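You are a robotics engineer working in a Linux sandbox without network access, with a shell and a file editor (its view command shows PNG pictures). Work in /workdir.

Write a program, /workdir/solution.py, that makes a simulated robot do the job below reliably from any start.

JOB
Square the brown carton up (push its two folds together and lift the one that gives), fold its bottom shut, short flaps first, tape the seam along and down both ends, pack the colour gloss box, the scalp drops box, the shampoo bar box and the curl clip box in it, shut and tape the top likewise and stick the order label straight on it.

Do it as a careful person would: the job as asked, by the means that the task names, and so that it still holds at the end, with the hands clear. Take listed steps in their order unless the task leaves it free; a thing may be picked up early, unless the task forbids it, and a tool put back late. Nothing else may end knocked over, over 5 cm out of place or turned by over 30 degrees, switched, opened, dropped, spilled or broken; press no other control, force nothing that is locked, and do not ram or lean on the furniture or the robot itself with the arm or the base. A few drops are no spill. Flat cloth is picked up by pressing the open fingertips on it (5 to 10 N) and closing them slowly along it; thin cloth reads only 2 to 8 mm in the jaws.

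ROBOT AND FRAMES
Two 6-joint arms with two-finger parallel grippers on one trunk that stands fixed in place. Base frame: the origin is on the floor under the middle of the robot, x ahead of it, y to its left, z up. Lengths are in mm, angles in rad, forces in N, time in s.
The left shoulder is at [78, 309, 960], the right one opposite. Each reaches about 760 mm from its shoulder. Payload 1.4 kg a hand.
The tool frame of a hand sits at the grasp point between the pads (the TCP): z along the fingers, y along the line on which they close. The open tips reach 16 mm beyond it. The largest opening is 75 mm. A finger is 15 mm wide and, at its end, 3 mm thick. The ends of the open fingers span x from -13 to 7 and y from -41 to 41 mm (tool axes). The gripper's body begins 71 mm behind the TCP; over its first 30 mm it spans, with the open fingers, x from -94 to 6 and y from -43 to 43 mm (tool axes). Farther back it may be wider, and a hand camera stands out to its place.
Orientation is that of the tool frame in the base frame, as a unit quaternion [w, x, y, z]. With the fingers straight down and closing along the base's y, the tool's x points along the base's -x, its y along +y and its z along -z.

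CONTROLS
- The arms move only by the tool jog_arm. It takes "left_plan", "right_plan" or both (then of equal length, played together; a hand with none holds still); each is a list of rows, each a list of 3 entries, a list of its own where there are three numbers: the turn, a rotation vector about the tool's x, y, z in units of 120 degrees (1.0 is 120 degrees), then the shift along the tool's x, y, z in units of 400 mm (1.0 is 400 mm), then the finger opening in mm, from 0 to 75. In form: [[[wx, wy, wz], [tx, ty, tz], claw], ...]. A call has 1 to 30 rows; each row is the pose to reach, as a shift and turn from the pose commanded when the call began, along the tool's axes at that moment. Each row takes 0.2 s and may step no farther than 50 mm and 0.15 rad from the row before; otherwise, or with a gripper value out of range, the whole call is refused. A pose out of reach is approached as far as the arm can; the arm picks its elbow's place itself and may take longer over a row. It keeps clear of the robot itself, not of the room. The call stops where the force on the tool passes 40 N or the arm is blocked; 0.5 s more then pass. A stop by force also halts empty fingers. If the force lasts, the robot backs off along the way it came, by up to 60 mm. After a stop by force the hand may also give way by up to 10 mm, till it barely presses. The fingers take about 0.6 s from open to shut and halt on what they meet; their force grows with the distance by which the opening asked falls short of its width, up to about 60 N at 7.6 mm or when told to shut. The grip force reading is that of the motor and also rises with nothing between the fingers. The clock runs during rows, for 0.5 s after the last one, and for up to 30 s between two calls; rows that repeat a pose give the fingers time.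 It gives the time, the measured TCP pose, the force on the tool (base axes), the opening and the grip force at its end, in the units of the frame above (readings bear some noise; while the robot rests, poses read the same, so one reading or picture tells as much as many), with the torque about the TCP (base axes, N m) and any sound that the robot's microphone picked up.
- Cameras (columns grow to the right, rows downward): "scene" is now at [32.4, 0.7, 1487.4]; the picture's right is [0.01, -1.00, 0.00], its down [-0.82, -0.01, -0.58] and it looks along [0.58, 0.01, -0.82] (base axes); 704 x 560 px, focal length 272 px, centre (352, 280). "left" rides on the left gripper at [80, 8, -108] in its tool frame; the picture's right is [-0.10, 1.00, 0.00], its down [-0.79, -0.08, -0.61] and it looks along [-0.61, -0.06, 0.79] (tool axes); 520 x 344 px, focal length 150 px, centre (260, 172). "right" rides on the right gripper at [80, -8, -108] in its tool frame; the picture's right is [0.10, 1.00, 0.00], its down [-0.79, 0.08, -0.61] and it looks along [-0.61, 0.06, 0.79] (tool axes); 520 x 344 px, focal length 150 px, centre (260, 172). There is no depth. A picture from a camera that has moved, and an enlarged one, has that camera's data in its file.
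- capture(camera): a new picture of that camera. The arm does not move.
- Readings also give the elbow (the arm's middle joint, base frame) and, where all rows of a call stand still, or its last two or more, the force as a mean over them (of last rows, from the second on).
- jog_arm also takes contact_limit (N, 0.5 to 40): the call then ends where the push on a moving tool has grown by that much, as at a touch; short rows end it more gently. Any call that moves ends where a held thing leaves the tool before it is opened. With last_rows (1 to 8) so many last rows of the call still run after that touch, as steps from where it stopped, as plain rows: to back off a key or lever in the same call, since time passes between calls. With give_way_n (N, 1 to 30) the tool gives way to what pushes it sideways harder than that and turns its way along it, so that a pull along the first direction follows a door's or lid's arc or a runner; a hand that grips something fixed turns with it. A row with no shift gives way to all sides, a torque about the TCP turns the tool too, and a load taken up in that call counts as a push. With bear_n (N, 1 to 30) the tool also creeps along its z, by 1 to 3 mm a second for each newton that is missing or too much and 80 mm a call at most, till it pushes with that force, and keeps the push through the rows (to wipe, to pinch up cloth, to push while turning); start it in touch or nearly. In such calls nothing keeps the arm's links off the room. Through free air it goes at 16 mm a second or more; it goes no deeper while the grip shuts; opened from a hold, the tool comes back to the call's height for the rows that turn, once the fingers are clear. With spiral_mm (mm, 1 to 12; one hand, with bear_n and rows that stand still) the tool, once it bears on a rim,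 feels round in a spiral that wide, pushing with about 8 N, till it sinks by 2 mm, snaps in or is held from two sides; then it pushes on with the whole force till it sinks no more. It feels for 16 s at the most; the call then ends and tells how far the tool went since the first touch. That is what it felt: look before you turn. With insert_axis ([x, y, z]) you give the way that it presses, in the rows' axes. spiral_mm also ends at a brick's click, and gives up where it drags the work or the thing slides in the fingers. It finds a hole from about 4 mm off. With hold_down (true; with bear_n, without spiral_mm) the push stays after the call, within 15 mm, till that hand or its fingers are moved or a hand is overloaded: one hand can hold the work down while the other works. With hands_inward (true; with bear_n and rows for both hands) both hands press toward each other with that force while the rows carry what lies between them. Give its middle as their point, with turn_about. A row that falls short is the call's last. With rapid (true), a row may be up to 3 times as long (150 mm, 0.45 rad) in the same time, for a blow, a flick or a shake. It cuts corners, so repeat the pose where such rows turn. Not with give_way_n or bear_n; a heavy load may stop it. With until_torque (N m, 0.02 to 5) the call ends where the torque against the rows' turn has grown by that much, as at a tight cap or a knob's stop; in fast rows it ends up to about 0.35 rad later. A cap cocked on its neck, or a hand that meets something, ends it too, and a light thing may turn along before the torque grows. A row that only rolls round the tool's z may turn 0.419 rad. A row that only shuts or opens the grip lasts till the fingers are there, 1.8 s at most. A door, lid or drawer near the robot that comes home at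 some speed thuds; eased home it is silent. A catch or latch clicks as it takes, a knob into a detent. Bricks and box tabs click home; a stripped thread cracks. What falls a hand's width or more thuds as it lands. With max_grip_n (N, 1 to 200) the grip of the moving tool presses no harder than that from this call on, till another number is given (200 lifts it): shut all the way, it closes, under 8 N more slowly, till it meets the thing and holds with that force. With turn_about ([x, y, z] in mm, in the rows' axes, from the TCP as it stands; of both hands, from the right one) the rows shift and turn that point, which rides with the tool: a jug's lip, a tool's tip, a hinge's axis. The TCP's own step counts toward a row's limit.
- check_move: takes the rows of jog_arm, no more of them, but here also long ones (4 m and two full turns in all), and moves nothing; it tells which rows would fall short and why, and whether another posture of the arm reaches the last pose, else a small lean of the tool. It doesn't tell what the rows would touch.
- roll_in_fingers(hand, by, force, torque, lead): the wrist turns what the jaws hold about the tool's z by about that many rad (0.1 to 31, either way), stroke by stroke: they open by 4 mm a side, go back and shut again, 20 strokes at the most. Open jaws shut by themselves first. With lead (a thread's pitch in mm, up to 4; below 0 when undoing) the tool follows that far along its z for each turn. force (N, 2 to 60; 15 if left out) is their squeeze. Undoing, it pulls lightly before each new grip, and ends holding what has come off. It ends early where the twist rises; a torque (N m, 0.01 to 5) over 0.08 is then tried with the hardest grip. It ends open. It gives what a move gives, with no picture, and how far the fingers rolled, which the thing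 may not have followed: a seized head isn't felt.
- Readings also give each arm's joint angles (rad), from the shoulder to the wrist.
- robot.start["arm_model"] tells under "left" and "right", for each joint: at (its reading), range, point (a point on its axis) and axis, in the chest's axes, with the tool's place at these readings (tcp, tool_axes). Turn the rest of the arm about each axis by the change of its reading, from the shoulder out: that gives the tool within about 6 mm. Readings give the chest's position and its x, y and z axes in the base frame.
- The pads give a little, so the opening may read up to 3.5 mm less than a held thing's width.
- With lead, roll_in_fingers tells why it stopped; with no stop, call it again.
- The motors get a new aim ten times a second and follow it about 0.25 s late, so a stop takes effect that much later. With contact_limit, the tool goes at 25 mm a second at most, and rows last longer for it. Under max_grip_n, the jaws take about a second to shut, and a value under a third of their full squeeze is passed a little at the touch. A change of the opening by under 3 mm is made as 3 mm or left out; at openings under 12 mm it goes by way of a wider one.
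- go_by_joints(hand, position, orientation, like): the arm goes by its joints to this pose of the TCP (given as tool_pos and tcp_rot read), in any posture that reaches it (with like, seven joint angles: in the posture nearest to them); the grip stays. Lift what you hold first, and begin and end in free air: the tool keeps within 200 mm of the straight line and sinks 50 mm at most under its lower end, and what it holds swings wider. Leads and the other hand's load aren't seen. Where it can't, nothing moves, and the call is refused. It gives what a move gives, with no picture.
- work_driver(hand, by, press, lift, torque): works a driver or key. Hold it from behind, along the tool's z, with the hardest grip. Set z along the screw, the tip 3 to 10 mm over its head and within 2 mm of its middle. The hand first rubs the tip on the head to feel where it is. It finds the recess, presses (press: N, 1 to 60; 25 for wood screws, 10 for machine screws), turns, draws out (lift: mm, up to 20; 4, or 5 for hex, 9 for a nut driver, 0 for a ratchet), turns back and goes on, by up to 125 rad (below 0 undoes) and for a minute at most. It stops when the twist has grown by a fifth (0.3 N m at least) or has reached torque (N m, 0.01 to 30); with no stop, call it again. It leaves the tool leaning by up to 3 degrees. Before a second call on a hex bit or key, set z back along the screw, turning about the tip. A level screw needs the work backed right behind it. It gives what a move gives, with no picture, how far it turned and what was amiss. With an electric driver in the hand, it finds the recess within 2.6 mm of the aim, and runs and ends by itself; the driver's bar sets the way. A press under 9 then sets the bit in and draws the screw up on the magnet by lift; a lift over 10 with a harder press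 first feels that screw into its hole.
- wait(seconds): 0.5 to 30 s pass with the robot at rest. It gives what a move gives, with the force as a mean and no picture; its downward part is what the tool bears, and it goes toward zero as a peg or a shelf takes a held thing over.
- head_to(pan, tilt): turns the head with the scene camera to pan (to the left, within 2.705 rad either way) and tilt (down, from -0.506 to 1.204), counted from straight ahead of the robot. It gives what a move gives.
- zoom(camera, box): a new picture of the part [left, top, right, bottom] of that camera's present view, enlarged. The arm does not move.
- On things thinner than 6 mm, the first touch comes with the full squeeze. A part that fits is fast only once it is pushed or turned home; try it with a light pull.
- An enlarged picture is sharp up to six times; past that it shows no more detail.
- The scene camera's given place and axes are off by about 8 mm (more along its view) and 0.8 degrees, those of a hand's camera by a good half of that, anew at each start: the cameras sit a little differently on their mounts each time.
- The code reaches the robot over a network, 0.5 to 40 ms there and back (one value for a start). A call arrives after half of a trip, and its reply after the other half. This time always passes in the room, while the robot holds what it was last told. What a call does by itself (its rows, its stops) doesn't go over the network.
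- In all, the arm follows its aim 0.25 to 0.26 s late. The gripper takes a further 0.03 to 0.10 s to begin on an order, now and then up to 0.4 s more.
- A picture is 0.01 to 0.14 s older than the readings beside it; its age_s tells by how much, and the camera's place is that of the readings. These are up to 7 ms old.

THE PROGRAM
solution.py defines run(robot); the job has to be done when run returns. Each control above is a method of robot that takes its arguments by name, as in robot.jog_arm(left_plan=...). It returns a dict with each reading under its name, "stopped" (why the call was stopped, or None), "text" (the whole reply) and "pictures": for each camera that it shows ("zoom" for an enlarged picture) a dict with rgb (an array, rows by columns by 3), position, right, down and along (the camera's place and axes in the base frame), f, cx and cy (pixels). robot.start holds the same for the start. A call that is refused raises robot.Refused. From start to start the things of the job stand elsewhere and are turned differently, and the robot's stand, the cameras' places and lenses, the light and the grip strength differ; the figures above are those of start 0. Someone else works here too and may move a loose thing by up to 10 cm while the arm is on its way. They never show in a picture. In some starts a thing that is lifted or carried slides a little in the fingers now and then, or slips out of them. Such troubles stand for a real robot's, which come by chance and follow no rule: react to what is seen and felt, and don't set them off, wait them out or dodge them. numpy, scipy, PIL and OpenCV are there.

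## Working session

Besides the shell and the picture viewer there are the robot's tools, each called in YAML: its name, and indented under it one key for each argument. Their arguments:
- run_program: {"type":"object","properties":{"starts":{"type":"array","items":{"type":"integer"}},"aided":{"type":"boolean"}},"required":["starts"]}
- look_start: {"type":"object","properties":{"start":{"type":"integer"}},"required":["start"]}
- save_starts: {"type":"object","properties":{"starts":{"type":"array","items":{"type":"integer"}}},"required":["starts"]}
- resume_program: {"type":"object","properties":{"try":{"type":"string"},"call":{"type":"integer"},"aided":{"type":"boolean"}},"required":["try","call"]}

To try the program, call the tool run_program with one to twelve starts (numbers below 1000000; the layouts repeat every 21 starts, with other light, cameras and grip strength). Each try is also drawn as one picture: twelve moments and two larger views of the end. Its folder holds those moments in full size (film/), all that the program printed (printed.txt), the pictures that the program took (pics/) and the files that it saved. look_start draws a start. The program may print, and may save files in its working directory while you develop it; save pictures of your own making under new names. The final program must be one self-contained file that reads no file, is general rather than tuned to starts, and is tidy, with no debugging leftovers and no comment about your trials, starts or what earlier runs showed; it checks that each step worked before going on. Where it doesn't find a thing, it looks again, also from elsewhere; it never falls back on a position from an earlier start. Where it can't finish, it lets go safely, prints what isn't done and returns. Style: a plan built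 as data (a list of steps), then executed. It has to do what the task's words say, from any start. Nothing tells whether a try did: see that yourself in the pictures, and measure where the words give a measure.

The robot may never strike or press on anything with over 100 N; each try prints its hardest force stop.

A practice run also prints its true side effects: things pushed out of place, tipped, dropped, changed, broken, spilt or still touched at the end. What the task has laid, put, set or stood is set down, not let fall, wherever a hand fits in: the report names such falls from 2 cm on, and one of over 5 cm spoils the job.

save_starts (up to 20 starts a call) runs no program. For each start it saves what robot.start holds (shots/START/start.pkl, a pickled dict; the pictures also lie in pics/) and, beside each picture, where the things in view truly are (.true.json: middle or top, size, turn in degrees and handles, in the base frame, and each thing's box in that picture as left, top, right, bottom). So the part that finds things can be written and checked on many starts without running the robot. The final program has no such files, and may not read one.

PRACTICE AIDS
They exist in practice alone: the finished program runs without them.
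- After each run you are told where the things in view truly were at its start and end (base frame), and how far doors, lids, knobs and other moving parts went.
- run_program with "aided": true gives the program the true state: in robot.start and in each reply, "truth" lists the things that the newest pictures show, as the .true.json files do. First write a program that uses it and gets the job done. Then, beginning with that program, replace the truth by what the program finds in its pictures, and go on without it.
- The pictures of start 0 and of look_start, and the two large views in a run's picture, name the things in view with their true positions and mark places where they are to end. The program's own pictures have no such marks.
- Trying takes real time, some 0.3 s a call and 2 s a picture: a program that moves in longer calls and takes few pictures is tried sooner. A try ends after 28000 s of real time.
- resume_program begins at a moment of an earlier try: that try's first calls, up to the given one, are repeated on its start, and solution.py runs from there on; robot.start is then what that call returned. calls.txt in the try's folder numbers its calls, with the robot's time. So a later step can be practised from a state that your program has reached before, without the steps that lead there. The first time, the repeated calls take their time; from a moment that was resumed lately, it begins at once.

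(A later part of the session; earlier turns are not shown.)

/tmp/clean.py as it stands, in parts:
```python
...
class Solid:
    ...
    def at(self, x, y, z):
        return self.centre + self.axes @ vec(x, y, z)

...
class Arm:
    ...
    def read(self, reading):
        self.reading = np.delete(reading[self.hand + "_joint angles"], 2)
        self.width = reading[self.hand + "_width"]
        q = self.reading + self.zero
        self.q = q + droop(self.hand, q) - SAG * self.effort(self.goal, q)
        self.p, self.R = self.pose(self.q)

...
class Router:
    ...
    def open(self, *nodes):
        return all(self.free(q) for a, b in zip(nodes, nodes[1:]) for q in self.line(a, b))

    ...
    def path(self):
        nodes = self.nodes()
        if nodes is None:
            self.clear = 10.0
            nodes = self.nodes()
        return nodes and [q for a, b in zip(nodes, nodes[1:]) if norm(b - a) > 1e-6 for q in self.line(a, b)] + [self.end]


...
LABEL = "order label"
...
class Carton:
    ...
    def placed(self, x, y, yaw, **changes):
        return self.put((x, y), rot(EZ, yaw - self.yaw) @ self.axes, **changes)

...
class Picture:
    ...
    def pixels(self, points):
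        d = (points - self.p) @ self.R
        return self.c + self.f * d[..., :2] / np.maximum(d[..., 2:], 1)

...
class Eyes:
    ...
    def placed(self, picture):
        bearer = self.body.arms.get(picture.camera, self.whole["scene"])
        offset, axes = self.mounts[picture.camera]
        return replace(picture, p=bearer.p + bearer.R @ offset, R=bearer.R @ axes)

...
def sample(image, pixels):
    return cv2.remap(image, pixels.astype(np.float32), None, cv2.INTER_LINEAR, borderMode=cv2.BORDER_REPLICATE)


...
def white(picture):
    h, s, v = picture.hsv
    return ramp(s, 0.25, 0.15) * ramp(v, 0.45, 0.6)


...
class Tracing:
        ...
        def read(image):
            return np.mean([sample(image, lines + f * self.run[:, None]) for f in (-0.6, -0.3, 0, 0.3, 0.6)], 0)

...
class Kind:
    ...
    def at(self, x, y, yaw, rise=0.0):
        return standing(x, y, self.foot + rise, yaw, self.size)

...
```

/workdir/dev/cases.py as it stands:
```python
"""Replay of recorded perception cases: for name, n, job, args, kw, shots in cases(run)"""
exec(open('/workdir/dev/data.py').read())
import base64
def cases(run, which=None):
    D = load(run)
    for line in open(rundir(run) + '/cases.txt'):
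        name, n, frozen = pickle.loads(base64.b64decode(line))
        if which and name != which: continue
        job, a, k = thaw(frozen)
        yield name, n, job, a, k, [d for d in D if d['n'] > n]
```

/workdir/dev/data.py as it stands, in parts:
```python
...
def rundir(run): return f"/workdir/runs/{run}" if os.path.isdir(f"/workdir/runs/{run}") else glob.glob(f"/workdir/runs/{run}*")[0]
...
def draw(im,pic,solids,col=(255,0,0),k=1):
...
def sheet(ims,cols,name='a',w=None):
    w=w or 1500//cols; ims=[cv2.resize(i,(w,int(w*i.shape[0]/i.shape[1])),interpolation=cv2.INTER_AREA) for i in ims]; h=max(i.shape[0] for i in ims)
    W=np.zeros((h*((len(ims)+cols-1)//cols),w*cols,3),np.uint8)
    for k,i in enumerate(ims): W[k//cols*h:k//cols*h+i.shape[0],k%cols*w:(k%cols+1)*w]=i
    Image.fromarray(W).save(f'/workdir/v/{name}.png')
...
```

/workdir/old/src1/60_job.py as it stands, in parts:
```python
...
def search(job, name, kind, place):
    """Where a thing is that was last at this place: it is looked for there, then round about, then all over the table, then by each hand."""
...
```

View /workdir/runs/108_start81/film.png

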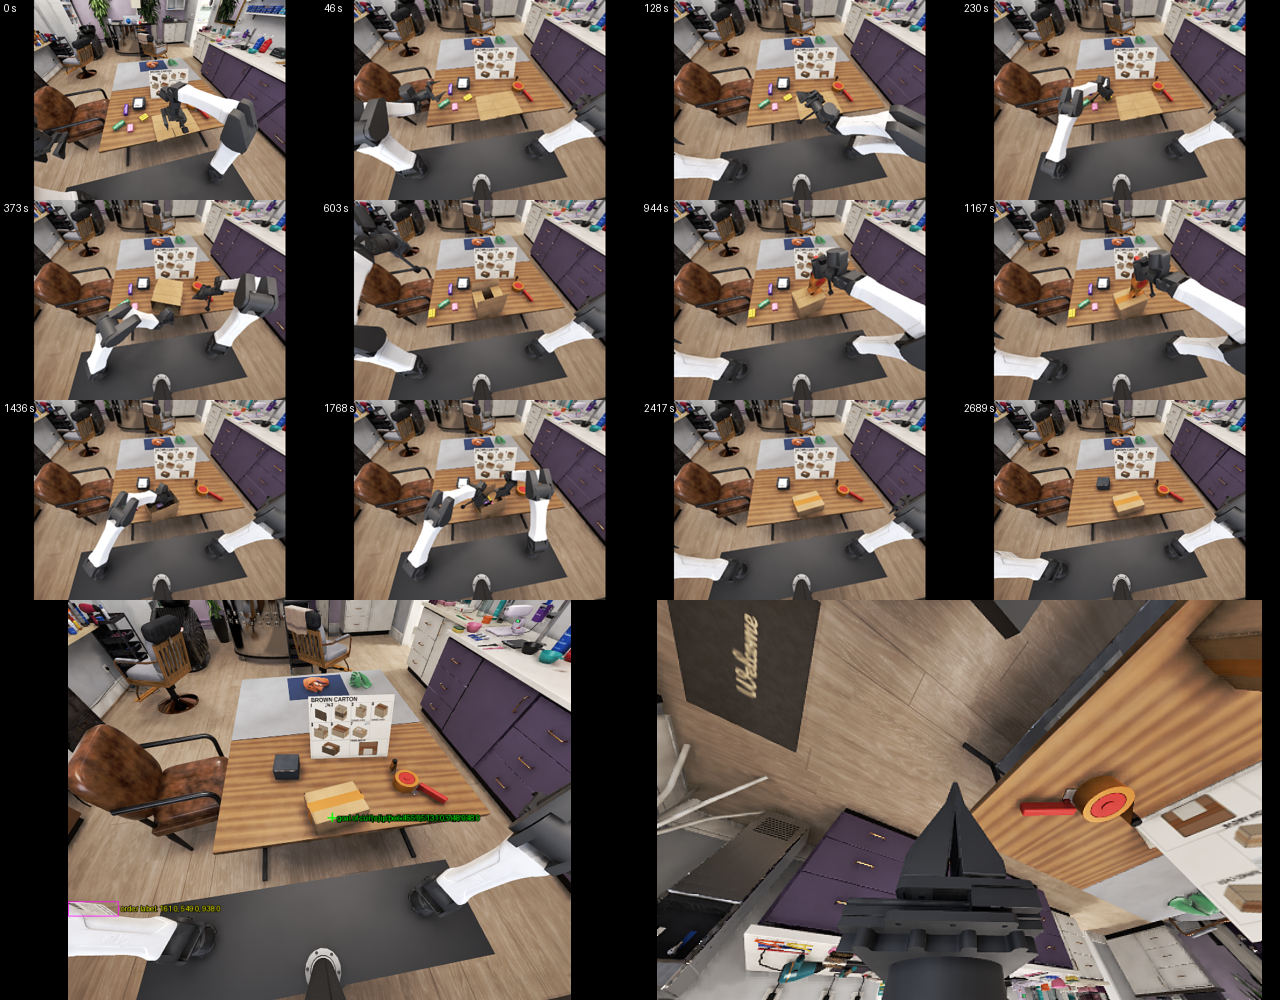

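```bash
cd /workdir; ls runs/108_start81/pics | tail -32 | tr '\n' ' '; cat src/45_fit.py; cat dev/data.py
```

```text
832_zoom.json 832_zoom.png 838_zoom.json 838_zoom.png 851_left.json 851_left.png 869_zoom.json 869_zoom.png 870_zoom.json 870_zoom.png 874_zoom.json 874_zoom.png 881_zoom.json 881_zoom.png 892_left.json 892_left.png 911_zoom.json 911_zoom.png 915_zoom.json 915_zoom.png 926_zoom.json 926_zoom.png 934_zoom.json 934_zoom.png 956_zoom.json 956_zoom.png 963_zoom.json 963_zoom.png 991_zoom.json 991_zoom.png 995_zoom.json 995_zoom.png 

# ---------------------------------------------------------------- finding things in pictures

def ramp(value, low, high):
    return np.clip((value - low) / (high - low), 0, 1).astype(np.float32)


def hued(hue, spread, vivid, washed=None):
    """Tells for each pixel, from 0 to 1, how well it has this hue and at least this saturation.

    Where strong light washes a pale colour out, the second saturation will do; if that is 0, so will white.
    """
    def tint(picture):
        h, s, v = picture.hsv
        glare = ramp(v, 0.96, 0.985) * (washed is not None)
        needed = vivid + glare * (max(washed or 0, 0.04) - vivid)
        coloured = ramp(np.abs(wrap(h - hue)), spread + 4, spread - 4) * ramp(s / needed, 0.6, 1) * ramp(v, 0.1, 0.2)
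        return np.maximum(coloured, (washed == 0) * glare * ramp(s, 0.04, 0.02))
    return tint


def cardboard(picture):
    """Board is yellower and lighter than the other browns in view."""
    h, s, v = picture.hsv
    brown = hued(31, 19, 0.25)(picture) * ramp(s, 0.75, 0.65)
    shade = h + 12 * np.log(v + 0.02)
    middle = np.percentile(shade[brown > 0.5], (20, 97)).mean() if (brown > 0.5).any() else 0
    return brown * ramp(shade, middle - 5, middle + 5)


def white(picture):
    h, s, v = picture.hsv
    return ramp(s, 0.25, 0.15) * ramp(v, 0.45, 0.6)


def round_about(place, reach):
    return np.column_stack([place[:2] - reach, place[:2] + reach])


def spots(picture, tint, parts, area, yaws):
    """Places on the table (x, y, yaw), the best first, where these parts, given about the origin,
    would cover what has this tint and leave bare what is round them."""
    height = np.mean([part.centre[2] for part in parts])
    eye = picture.p - vec(*np.mean(area, 1), 0)
    radius = max(np.linalg.norm(part.corners() - height * EZ, axis=1).max() for part in parts) * 1.4
    cell = max(3.0, radius / 60)
    half = int(radius / cell) + 6
    grid = np.stack(np.meshgrid(*(np.arange(low - half * cell, high + half * cell, cell) for low, high in area), [height], indexing="ij"), -1)[:, :, 0]
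    pixels = picture.pixels(grid)
    plan = sample(tint(picture) * ~picture.hidden, pixels) * ((pixels >= 0) & (pixels < picture.size)).all(-1) * (picture.depth(grid) > 1)
    rays = 3 * np.stack(np.meshgrid(*[cell * np.arange(-half, half + 1)] * 2, [height], indexing="ij"), -1).reshape(-1, 3) - 2 * eye
    matches = []
    for yaw in yaws:
        inside = np.any([part.hides(eye @ rot(EZ, yaw), rays @ rot(EZ, yaw)) for part in parts], 0).reshape(2 * half + 1, -1)
        ring = ndimage.binary_dilation(inside, iterations=5) & ~inside
        matches.append(cv2.filter2D(plan, -1, inside / inside.sum() - ring / ring.sum())[half:-half, half:-half])
    match, turn, grid = np.max(matches, 0), np.argmax(matches, 0), grid[half:-half, half:-half, :2]
    enough, places = max(0.6 * match.max(), 0.12), []
    while match.max() >= enough and len(places) < 6:
        best = np.unravel_index(match.argmax(), match.shape)
        places.append(vec(*grid[best], yaws[turn[best]]))
        match[np.linalg.norm(grid - grid[best], axis=-1) < 80] = 0
    return places


def edge_marks(picture, solids, others, spacing):
    """Pieces of the solids' edges that are open to the camera: each one's solid, its middle in that solid's axes and in space, and its run."""
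    marks = []
    for k, solid in enumerate(solids):
        for a, b in solid.edges(picture.p):
            count = int(norm(b - a) / spacing + 0.7)
            middles = [a + (i + 0.5) / count * (b - a) for i in range(count)]
            marks += [(k, *middle, *solid.at(*middle), *(solid.axes @ (b - a) / count)) for middle in middles]
    marks = np.array(marks).reshape(-1, 10)
    marks = marks[(picture.depth(marks[:, 4:7]) > 40) & ~np.any([solid.hides(picture.p, marks[:, 4:7]) for solid in solids + others], 0)]
    return marks[:, 0].astype(int), *np.split(marks[:, 1:], 3, axis=1)


def edge_like(contrast):
    return contrast**2 / (contrast**2 + 0.08**2)


def edge_maps(picture):
    """For twelve directions, by how much more each pixel looks like an edge that runs so than like one across it."""
    (by_row, by_column), blur = np.gradient(picture.tones, axis=(0, 1)), max(picture.f / 140, 2)
    maps = np.array([edge_like(2 * np.linalg.norm(by_row * cos(a) - by_column * sin(a), axis=2)) for a in range(0, 180, 15)], np.float32)
    maps = np.array([cv2.GaussianBlur(cv2.dilate(plane, np.ones((int(blur) | 1,) * 2)), (0, 0), blur / 2) for plane in maps - np.roll(maps, 6, axis=0)])
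    return np.pad(((maps - 0.12) * ~picture.hidden)[:, 1:-1, 1:-1], ((0, 0), (1, 1), (1, 1)))


def sweep(picture, maps, solids, others, middle, reach, twists):
    """The shift (x, y) of up to reach and the twist about middle with which the solids' edges best lie on the picture's."""
    _, _, points, runs = edge_marks(picture, solids, others, 16)
    shifts, found = np.array(grid((-reach, reach + 1, 6), (-reach, reach + 1, 6), (0, 1))), []
    stride = 1 + len(points) * len(shifts) // 2_000_000
    for twist in twists:
        at, run = middle + (points[::stride] - middle) @ rot(EZ, twist).T, runs[::stride] @ rot(EZ, twist).T
        ways = np.arctan2(*(picture.pixels(at + run) - picture.pixels(at)).T[::-1]) * 12 / np.pi
        *across, depth = np.float32((at - picture.p) @ picture.R).T[:, :, None] + np.float32(shifts @ picture.R).T[:, None]
        column, row = (np.clip(c + 0.5 + picture.f * v / np.maximum(depth, 1), 0, size - 1).astype(int)
                       for v, c, size in zip(across, picture.c.tolist(), picture.size.tolist()))
        scores = maps[ways.round().astype(int)[:, None] % 12, row, column].sum(0)
        found.append((scores.max(), vec(*shifts[scores.argmax(), :2], twist)))
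    return max(found, key=lambda pair: pair[0])[1]


class Tracing:
    """The edges of some solids that a picture should show, and how much like an edge it looks across each, within so many mm."""

    def __init__(self, picture, solids, others, tint, reach):
        self.picture = picture
        scale = picture.f / max(picture.depth(np.mean([solid.centre for solid in solids], 0)), 80)
        owner, local, points, runs = edge_marks(picture, solids, others, max(4.0, 6 / scale))
        at, run = picture.pixels(points), picture.pixels(points + runs / 2) - picture.pixels(points - runs / 2)
        length = np.linalg.norm(run, axis=1)
        column, row = np.clip(at, 0, picture.size - 1).astype(int).T
        shown = (length > 1.5) & ((at > 3) & (at < picture.size - 4)).all(1) & ~picture.hidden[row, column]
        self.owner, self.local, self.at, self.run = owner[shown], local[shown], at[shown], run[shown]
        self.normal = (run[shown] / length[shown, None]) @ [(0, 1), (-1, 0)]
        self.span = int(reach * scale) + 3
        self.profiles = self.across(solids, tint, max(0.6, scale * reach / 12)) if shown.any() else np.zeros((0, 2 * self.span + 1))

    def points(self, solids):
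        centres, axes = (np.array([getattr(solid, k) for solid in solids])[self.owner] for k in ("centre", "axes"))
        return centres + np.einsum("nij,nj->ni", axes, self.local)

    def across(self, solids, tint, blur):
        picture = self.picture
        lines = self.at[:, None] + np.arange(-self.span - 1, self.span + 2)[:, None] * self.normal[:, None]

        def read(image):
            return np.mean([sample(image, lines + f * self.run[:, None]) for f in (-0.6, -0.3, 0, 0.3, 0.6)], 0)

        tones = read(picture.tones)
        contrast = np.linalg.norm(tones[:, 2:] - tones[:, :-2], axis=2)
        profiles = edge_like(contrast) * (0.6 + 0.4 * contrast / ndimage.maximum_filter1d(contrast + 1e-6, 7, axis=1))
        if tint is not None:
            beside = [picture.beyond(self.at + side * 2 * self.normal) for side in (1, -1)]
            inward = np.subtract(*(np.any([solid.hides(picture.p, rays) for solid in solids], 0).astype(float) for rays in beside))
            step = ndimage.gaussian_filter1d(read(tint(picture))[:, 1:-1], 1.5 * blur + 0.5, axis=1, order=1) * 2.5 * (1.5 * blur + 0.5)
            profiles = profiles + inward[:, None] * step
        return ndimage.gaussian_filter1d(profiles, blur, axis=1)

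    def offsets(self, solids):
        """How far, in pixels, the edges of these solids lie from the marked ones."""
        return ((self.picture.pixels(self.points(solids)) - self.at) * self.normal).sum(1)

    def scores(self, offsets):
        place = np.clip(offsets + self.span, 0, 2 * self.span - 1e-6)
        low, rows = place.astype(int), np.arange(len(self.owner))
        return self.profiles[rows, low] * (1 - place + low) + self.profiles[rows, low + 1] * (place - low)


def fit(shape, guess, doubt, pictures, others=(), tint=None, reaches=(30, 10, 4)):
    """The values, within some of their doubt of the guess, for which the edges of shape's solids lie on edges in the pictures.

    It also gives how well they then do, about 0.2 where there is nothing and over 0.5 where the thing is.
    """
    rng, x, doubt = np.random.default_rng(0), np.zeros(len(guess)), vec(*doubt)
    for reach in reaches:
        tracings = [Tracing(picture, shape(guess + x * doubt), list(others), tint, reach) for picture in pictures]
        nudged = [shape(guess + (x + 0.01 * step) * doubt) for step in np.eye(len(x))]
        slopes = [np.array([tracing.offsets(solids) / 0.01 for solids in nudged]) for tracing in tracings]
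        spread = np.minimum(1.5, 0.6 / (np.hstack([np.abs(slope) / tracing.span for slope, tracing in zip(slopes, tracings)]).max(1, initial=1e-6)))
        best = np.zeros(len(x))
        for size in np.geomspace(1, 0.04, 22):
            trials = best + size * spread * rng.normal(size=(160, len(x))) * (rng.random((160, len(x))) < rng.random((160, 1))**2 + 1 / len(x))
            trials[0] = best
            score = sum(tracing.scores(trials @ slope).sum(1) for slope, tracing in zip(slopes, tracings))
            best = trials[np.argmax(score - 0.5 * ((x + trials)**2).sum(1))]
        x = x + best
    scores = np.concatenate([tracing.scores(best @ slope) for slope, tracing in zip(slopes, tracings)])
    return guess + x * doubt, float(scores.sum() / (len(scores) + 10))


def block(centre, size, kind=Solid, axes=np.eye(3)):
    return kind(vec(*centre), axes, vec(*size))


@dataclass
class Kind:
    """What a thing looks like, and how well its edges must fit for it to count as seen.

    Its parts are given in its own axes: those that show, those that have its tint, and those that take room.
    """
    size: tuple
    tint: callable = None
    sure: float = 0.8
    foot: float = TABLE
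    yaws: range = range(-90, 90, 5)
    shown: list = None
    tinted: list = None
    bulk: list = None

    def __post_init__(self):
        self.shown = self.shown or [block(ZERO, self.size)]
        self.tinted, self.bulk = self.tinted or self.shown, self.bulk or self.shown

    def at(self, x, y, yaw, rise=0.0):
        return standing(x, y, self.foot + rise, yaw, self.size)

    def parts(self, place):
        return [self.at(*place).bears(part) for part in self.shown]

    def guesses(self, area, picture):
        """Places in the area where it may be; each is tried again by itself, as the camera sees it from there."""
        parts = [self.at(0, 0, 0).bears(part) for part in self.tinted]
        return [again for place in spots(picture, self.tint, parts, area, self.yaws)
                for again in spots(picture, self.tint, parts, round_about(place, 30), self.yaws)[:1]]

    def confirm(self, place, pictures, others):
        """Its place (x, y, yaw, and if given its rise) near this one, as the pictures show it; None if it is not there."""
        place, score = fit(self.parts, place, (6, 6, 3, 4)[:len(place)], pictures, others, self.tint, (14, 7, 3))
        log('   confirm', place, round(score, 2))
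        return place if score > self.sure else None

    def leads(self, area, pictures, others):
        """Batches of places where it may be, the likeliest first: by its tint, by its edges alone, and by its tint in the other pictures."""
        first, middle = pictures[0], vec(*np.mean(area, 1), 0)
        guesses = self.guesses(area, first)
        yield guesses
        yield [place + vec(0, 0, turn * self.yaws.step) for place in guesses[:2] for turn in (-12, -6, 6, 12, 18)]
        yield [middle + sweep(first, edge_maps(first), self.parts(middle), others, middle, int(np.ptp(area, axis=1).mean() / 2), self.yaws)]
        yield from (self.guesses(area, picture) for picture in pictures[1::2])

    def seek(self, area, pictures, others):
        """Its place in this area; None if it is not there."""
        reach = np.clip(max(self.size) / 6, 20, 60)
        for starts in self.leads(area, pictures, others):
            rough = [fit(self.parts, place, (reach / 2, reach / 2, 2 * self.yaws.step), pictures[:1] + pictures[1::3], others, self.tint, (reach, reach / 3, 6))
                     for place in starts]
            found = self.confirm(max(rough, key=lambda pair: pair[1])[0], pictures, others) if rough else None
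            if found is not None:
                return found
        return None


FLAT = Carton(ZERO, np.column_stack([EY, EZ, EX]), 2.0)
FLAT_KIND = Kind((LENGTH, WIDTH, 0), cardboard, 0.5, 0.0, range(45, 136, 5), FLAT.placed(0, 0, 0).solids())
GUN_RED = [block((-90, -17.5, -1), (128, 25, 22)), block(ROLL + 24 * EZ, (75, 75, 1), Drum)]
EASEL = block((-29, 0, 0), (2, 420, 297), axes=rot(EY, 27))
KINDS = {
    **{name: Kind(size, hued(*tint)) for (name, size), tint in zip(BOXES.items(), ((264, 18, 0.3), (145, 28, 0.14), (56, 11, 0.35, 0.1), (322, 27, 0.17, 0)))},
    GUN: Kind((307, 125, 58), hued(0, 12, 0.45), 0.68, yaws=range(-180, 180, 5), tinted=GUN_RED,
              shown=GUN_RED + [block(ROLL, (107, 107, 48), Drum), block(ROLLER, (24, 24, 54), Drum), block(ROLL + 26 * EZ, (28, 28, 5), Drum)],
              bulk=[block((-90, -17.5, -4), (128, 25, 40)), block(ROLL, (100, 100, 58)), block((110, -35, 0), (87, 55, 58))]),
    LABEL: Kind((114, 76, 0.8), white, 0.9, TABLE + 74.6),
    "label feeder": Kind((118, 120, 75)),
    "leaflet": Kind((193, 420, 265), white, 0.6, yaws=range(-30, 31, 3), shown=[EASEL], tinted=[block((-45, 0, -125), (110, 430, 2))],
                    bulk=[replace(EASEL, size=vec(8, 420, 297)), block((67, 0, 0), (60, 420, 265))]),
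    "table": Kind((700, 1200, 25), hued(27, 13, 0.38), 0.45, TABLE - 25, range(-2, 3))}


def kind_for(name, thing):
    """A box looks as its present size has it, whichever face it lies on."""
    return Kind(tuple(thing.size), KINDS[name].tint) if name in BOXES else KINDS[name]


def bulk_of(name, thing):
    return [thing.bears(part) for part in kind_for(name, thing).bulk]


exec(open('/workdir/dev/imp.py').read())
from s import *
import json,glob,time,pickle,os,sys
from PIL import Image
def rundir(run): return f"/workdir/runs/{run}" if os.path.isdir(f"/workdir/runs/{run}") else glob.glob(f"/workdir/runs/{run}*")[0]
def load(run):
    d=rundir(run)
    rows=[json.loads(l) for l in open(d+'/truth.jsonl')]
    fs=sorted(glob.glob(d+'/pics/*.png'),key=lambda f:int(os.path.basename(f).split('_')[0])); fs=[f for f in fs if not os.path.basename(f).startswith('000')]
    out=[]; k=len(fs)-1
    for r in rows[::-1]:
        want='zoom' if r['call']=='zoom' else r['args']['camera']
        while not fs[k].endswith(want+'.png'): k-=1
        f=fs[k]; k-=1
        j=json.load(open(f[:-4]+'.json')); j['rgb']=np.array(Image.open(f).convert('RGB'))
        out.append(dict(name=os.path.basename(f)[:-4],cam=r['args']['camera'],shot=j,read=r['read'],truth=r['truth'],n=r['n'],call=r['call']))
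    return out[::-1]
class Still:
    def __init__(s,start): s.start=start
def start_of(run):
    d=rundir(run); P={}
    for c in ('scene','left','right'):
        j=json.load(open(f'{d}/pics/000_{c}.json')); j['rgb']=np.array(Image.open(f'{d}/pics/000_{c}.png').convert('RGB')); P[c]=j
    return P
def restore(run,step='cal'):
    import base64
    n,s=open(rundir(run)+f'/state_{step}.txt').read().split()
    return thaw(pickle.loads(base64.b64decode(s))[2])
def placed(job,d):
    job.body.take(scalars(d['read'])); p=job.eyes.placed(Picture.given(d['cam'],d['shot'])); return replace(p,hidden=p.covered(job.body.spheres()))
def draw(im,pic,solids,col=(255,0,0),k=1):
    for s in solids:
        c=s.corners()
        if pic.depth(c).min()<20: continue
        u=(pic.pixels(c)+.5)*k-.5
        for bit in (1,2,4):
            for i in range(8):
                if not i&bit: cv2.line(im,tuple((u[i]*16).astype(int).tolist()),tuple((u[i|bit]*16).astype(int).tolist()),col,1,cv2.LINE_AA,4)
    return im
def sheet(ims,cols,name='a',w=None):
    w=w or 1500//cols; ims=[cv2.resize(i,(w,int(w*i.shape[0]/i.shape[1])),interpolation=cv2.INTER_AREA) for i in ims]; h=max(i.shape[0] for i in ims)
    W=np.zeros((h*((len(ims)+cols-1)//cols),w*cols,3),np.uint8)
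    for k,i in enumerate(ims): W[k//cols*h:k//cols*h+i.shape[0],k%cols*w:(k%cols+1)*w]=i
    Image.fromarray(W).save(f'/workdir/v/{name}.png')
def scalars(r): return {k:(v[0] if len(v)==1 else v) for k,v in r.items()}
RUNS=['060_start0','061_start1','060_start2']+[f'061_start{k}' for k in range(3,14)]+['060_start20']

def traced(pic,solids,k=2,box=None,col=(0,255,255)):
    im=cv2.resize(pic.rgb,None,fx=k,fy=k,interpolation=cv2.INTER_CUBIC); t=Tracing(pic,solids,[],None,3)
    for a,r in zip(t.at,t.run): cv2.line(im,tuple((((a-r/4+.5)*k-.5)*16).astype(int).tolist()),tuple((((a+r/4+.5)*k-.5)*16).astype(int).tolist()),col,1,cv2.LINE_AA,4)
    if box and len(t.at):
        c=(t.at.min(0)+t.at.max(0))/2*k; h=np.ptp(t.at,axis=0).max()*k*.6+6
        im=cv2.getRectSubPix(im,(int(2*h),int(2*h)),tuple(c.tolist()))
    return im
```

```bash
cd /workdir; cat > /tmp/fd.py <<'E'
exec(open('/workdir/dev/cases.py').read())
ims=[]
for run in sorted(glob.glob('/workdir/runs/108_*'))+sorted(glob.glob('/workdir/runs/103_*')):
    run=os.path.basename(run)
    cs=[c for c in cases(run,'find') if c[3][0]==LABEL]
    if not cs: continue
    name,n,job,a,k,shots=cs[0]
    label=job.things[LABEL]
    out=[]
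    txt=open(rundir(run)+'/out.txt').read()
    import re
    npeel=int(re.search(r'peel #(\d+)',txt).group(1))
    before=[d for d in shots if d['call']=='zoom'][0]; after=[d for d in shots if d['call']=='zoom' and d['n']>npeel][0]
    for d in (before,after):
        pic=placed(job,d)
        pts=np.array([label.at(x,y,0) for x in range(-45,46,10) for y in range(-28,29,8)])
        px=pic.pixels(pts); w=sample(white(pic),px); hid=sample(pic.hidden.astype(np.float32),px)
        out.append((round(float(w.mean()),2),round(float(hid.mean()),2)))
        if run in('108_start81','108_start80','108_start82'): ims.append(draw(pic.rgb.copy(),pic,[label]))
    print(run,out,re.search(r'lay pitch \d+\n *confirm (.*)',txt).group(1))
sheet(ims,3,'fd')
E
OMP_NUM_THREADS=1 python3 /tmp/fd.py 2>&1 | tail -30
```

```text
Traceback (most recent call last):
  File "/tmp/fd.py", line 17, in <module>
    px=pic.pixels(pts); w=sample(white(pic),px); hid=sample(pic.hidden.astype(np.float32),px)
                          ~~~~~~^^^^^^^^^^^^^^^
  File "solution.py", line 880, in sample
    return cv2.remap(image, pixels.astype(np.float32), None, cv2.INTER_LINEAR, borderMode=cv2.BORDER_REPLICATE)
           ~~~~~~~~~^^^^^^^^^^^^^^^^^^^^^^^^^^^^^^^^^^^^^^^^^^^^^^^^^^^^^^^^^^^^^^^^^^^^^^^^^^^^^^^^^^^^^^^^^^^
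cv2.error: OpenCV(4.12.0) /io/opencv/modules/imgproc/src/imgwarp.cpp:1821: error: (-215:Assertion failed) ((map1.type() == CV_32FC2 || map1.type() == CV_16SC2) && map2.empty()) || (map1.type() == CV_32FC1 && map2.type() == CV_32FC1) in function 'remap'
```

View /workdir/v/fd.png

```text
The path /workdir/v/fd.png does not exist. Please provide a valid path.
```

```bash
cd /workdir; sed -i 's/px=pic.pixels(pts);/px=pic.pixels(pts[None]);/' /tmp/fd.py; OMP_NUM_THREADS=1 python3 /tmp/fd.py 2>&1 | tail -30
```

```text
108_start80 [(0.98, 0.0), (0.01, 0.0)] [604.2 195.3  -8.8] 0.31
108_start81 [(0.97, 0.0), (0.0, 0.87)] [727.1  45.7  -7.9] 1.13
108_start82 [(1.0, 0.0), (0.0, 0.41)] [598.7  81.   10.4] 0.08
108_start83 [(0.98, 0.0), (0.69, 0.95)] [692.1  93.3   7.7] 0.16
108_start85 [(0.97, 0.0), (0.1, 0.0)] [622.3 189.9   5. ] 0.08
108_start86 [(0.99, 0.0), (0.1, 0.0)] [612.  120.9  -0.7] 0.08
108_start87 [(0.99, 0.0), (1.0, 1.0)] [675.2 125.6  -8.4] 0.0
108_start88 [(1.0, 0.0), (0.76, 0.82)] [570.9 133.8   9.4] 0.01
108_start89 [(0.98, 0.0), (0.06, 1.0)] [687.2  34.   -0.6] 0.08
108_start90 [(0.97, 0.0), (0.17, 1.0)] [707.   75.1 -32.7] 0.0
108_start91 [(0.98, 0.0), (0.38, 0.9)] [603.4 115.  -20. ] 0.32
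108_start92 [(0.97, 0.0), (0.1, 0.0)] [721.2 146.3 -10.1] 0.24
103_start69 [(0.98, 0.0), (0.2, 1.0)] [708.4  72.2 -32.7] 0.0
Traceback (most recent call last):
  File "/tmp/fd.py", line 20, in <module>
    print(run,out,re.search(r'lay pitch \d+\n *confirm (.*)',txt).group(1))
                  ^^^^^^^^^^^^^^^^^^^^^^^^^^^^^^^^^^^^^^^^^^^^^^^^^^^^^
AttributeError: 'NoneType' object has no attribute 'group'
```

View /workdir/v/fd.png

```text
The path /workdir/v/fd.png does not exist. Please provide a valid path.
```

```bash
cd /workdir; sed -i "s/+sorted(glob.glob('\/workdir\/runs\/103_\*'))//; s/if run in('108_start81','108_start80','108_start82'): ims/if d is after: ims/; s/sheet(ims,3,'fd')/sheet(ims,4,'fd')/" /tmp/fd.py; OMP_NUM_THREADS=1 python3 /tmp/fd.py >/dev/null 2>&1; ls -la v/fd.png
```

```text
-rw-r--r-- 1 agent agent 1542169 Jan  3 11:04 v/fd.png
```

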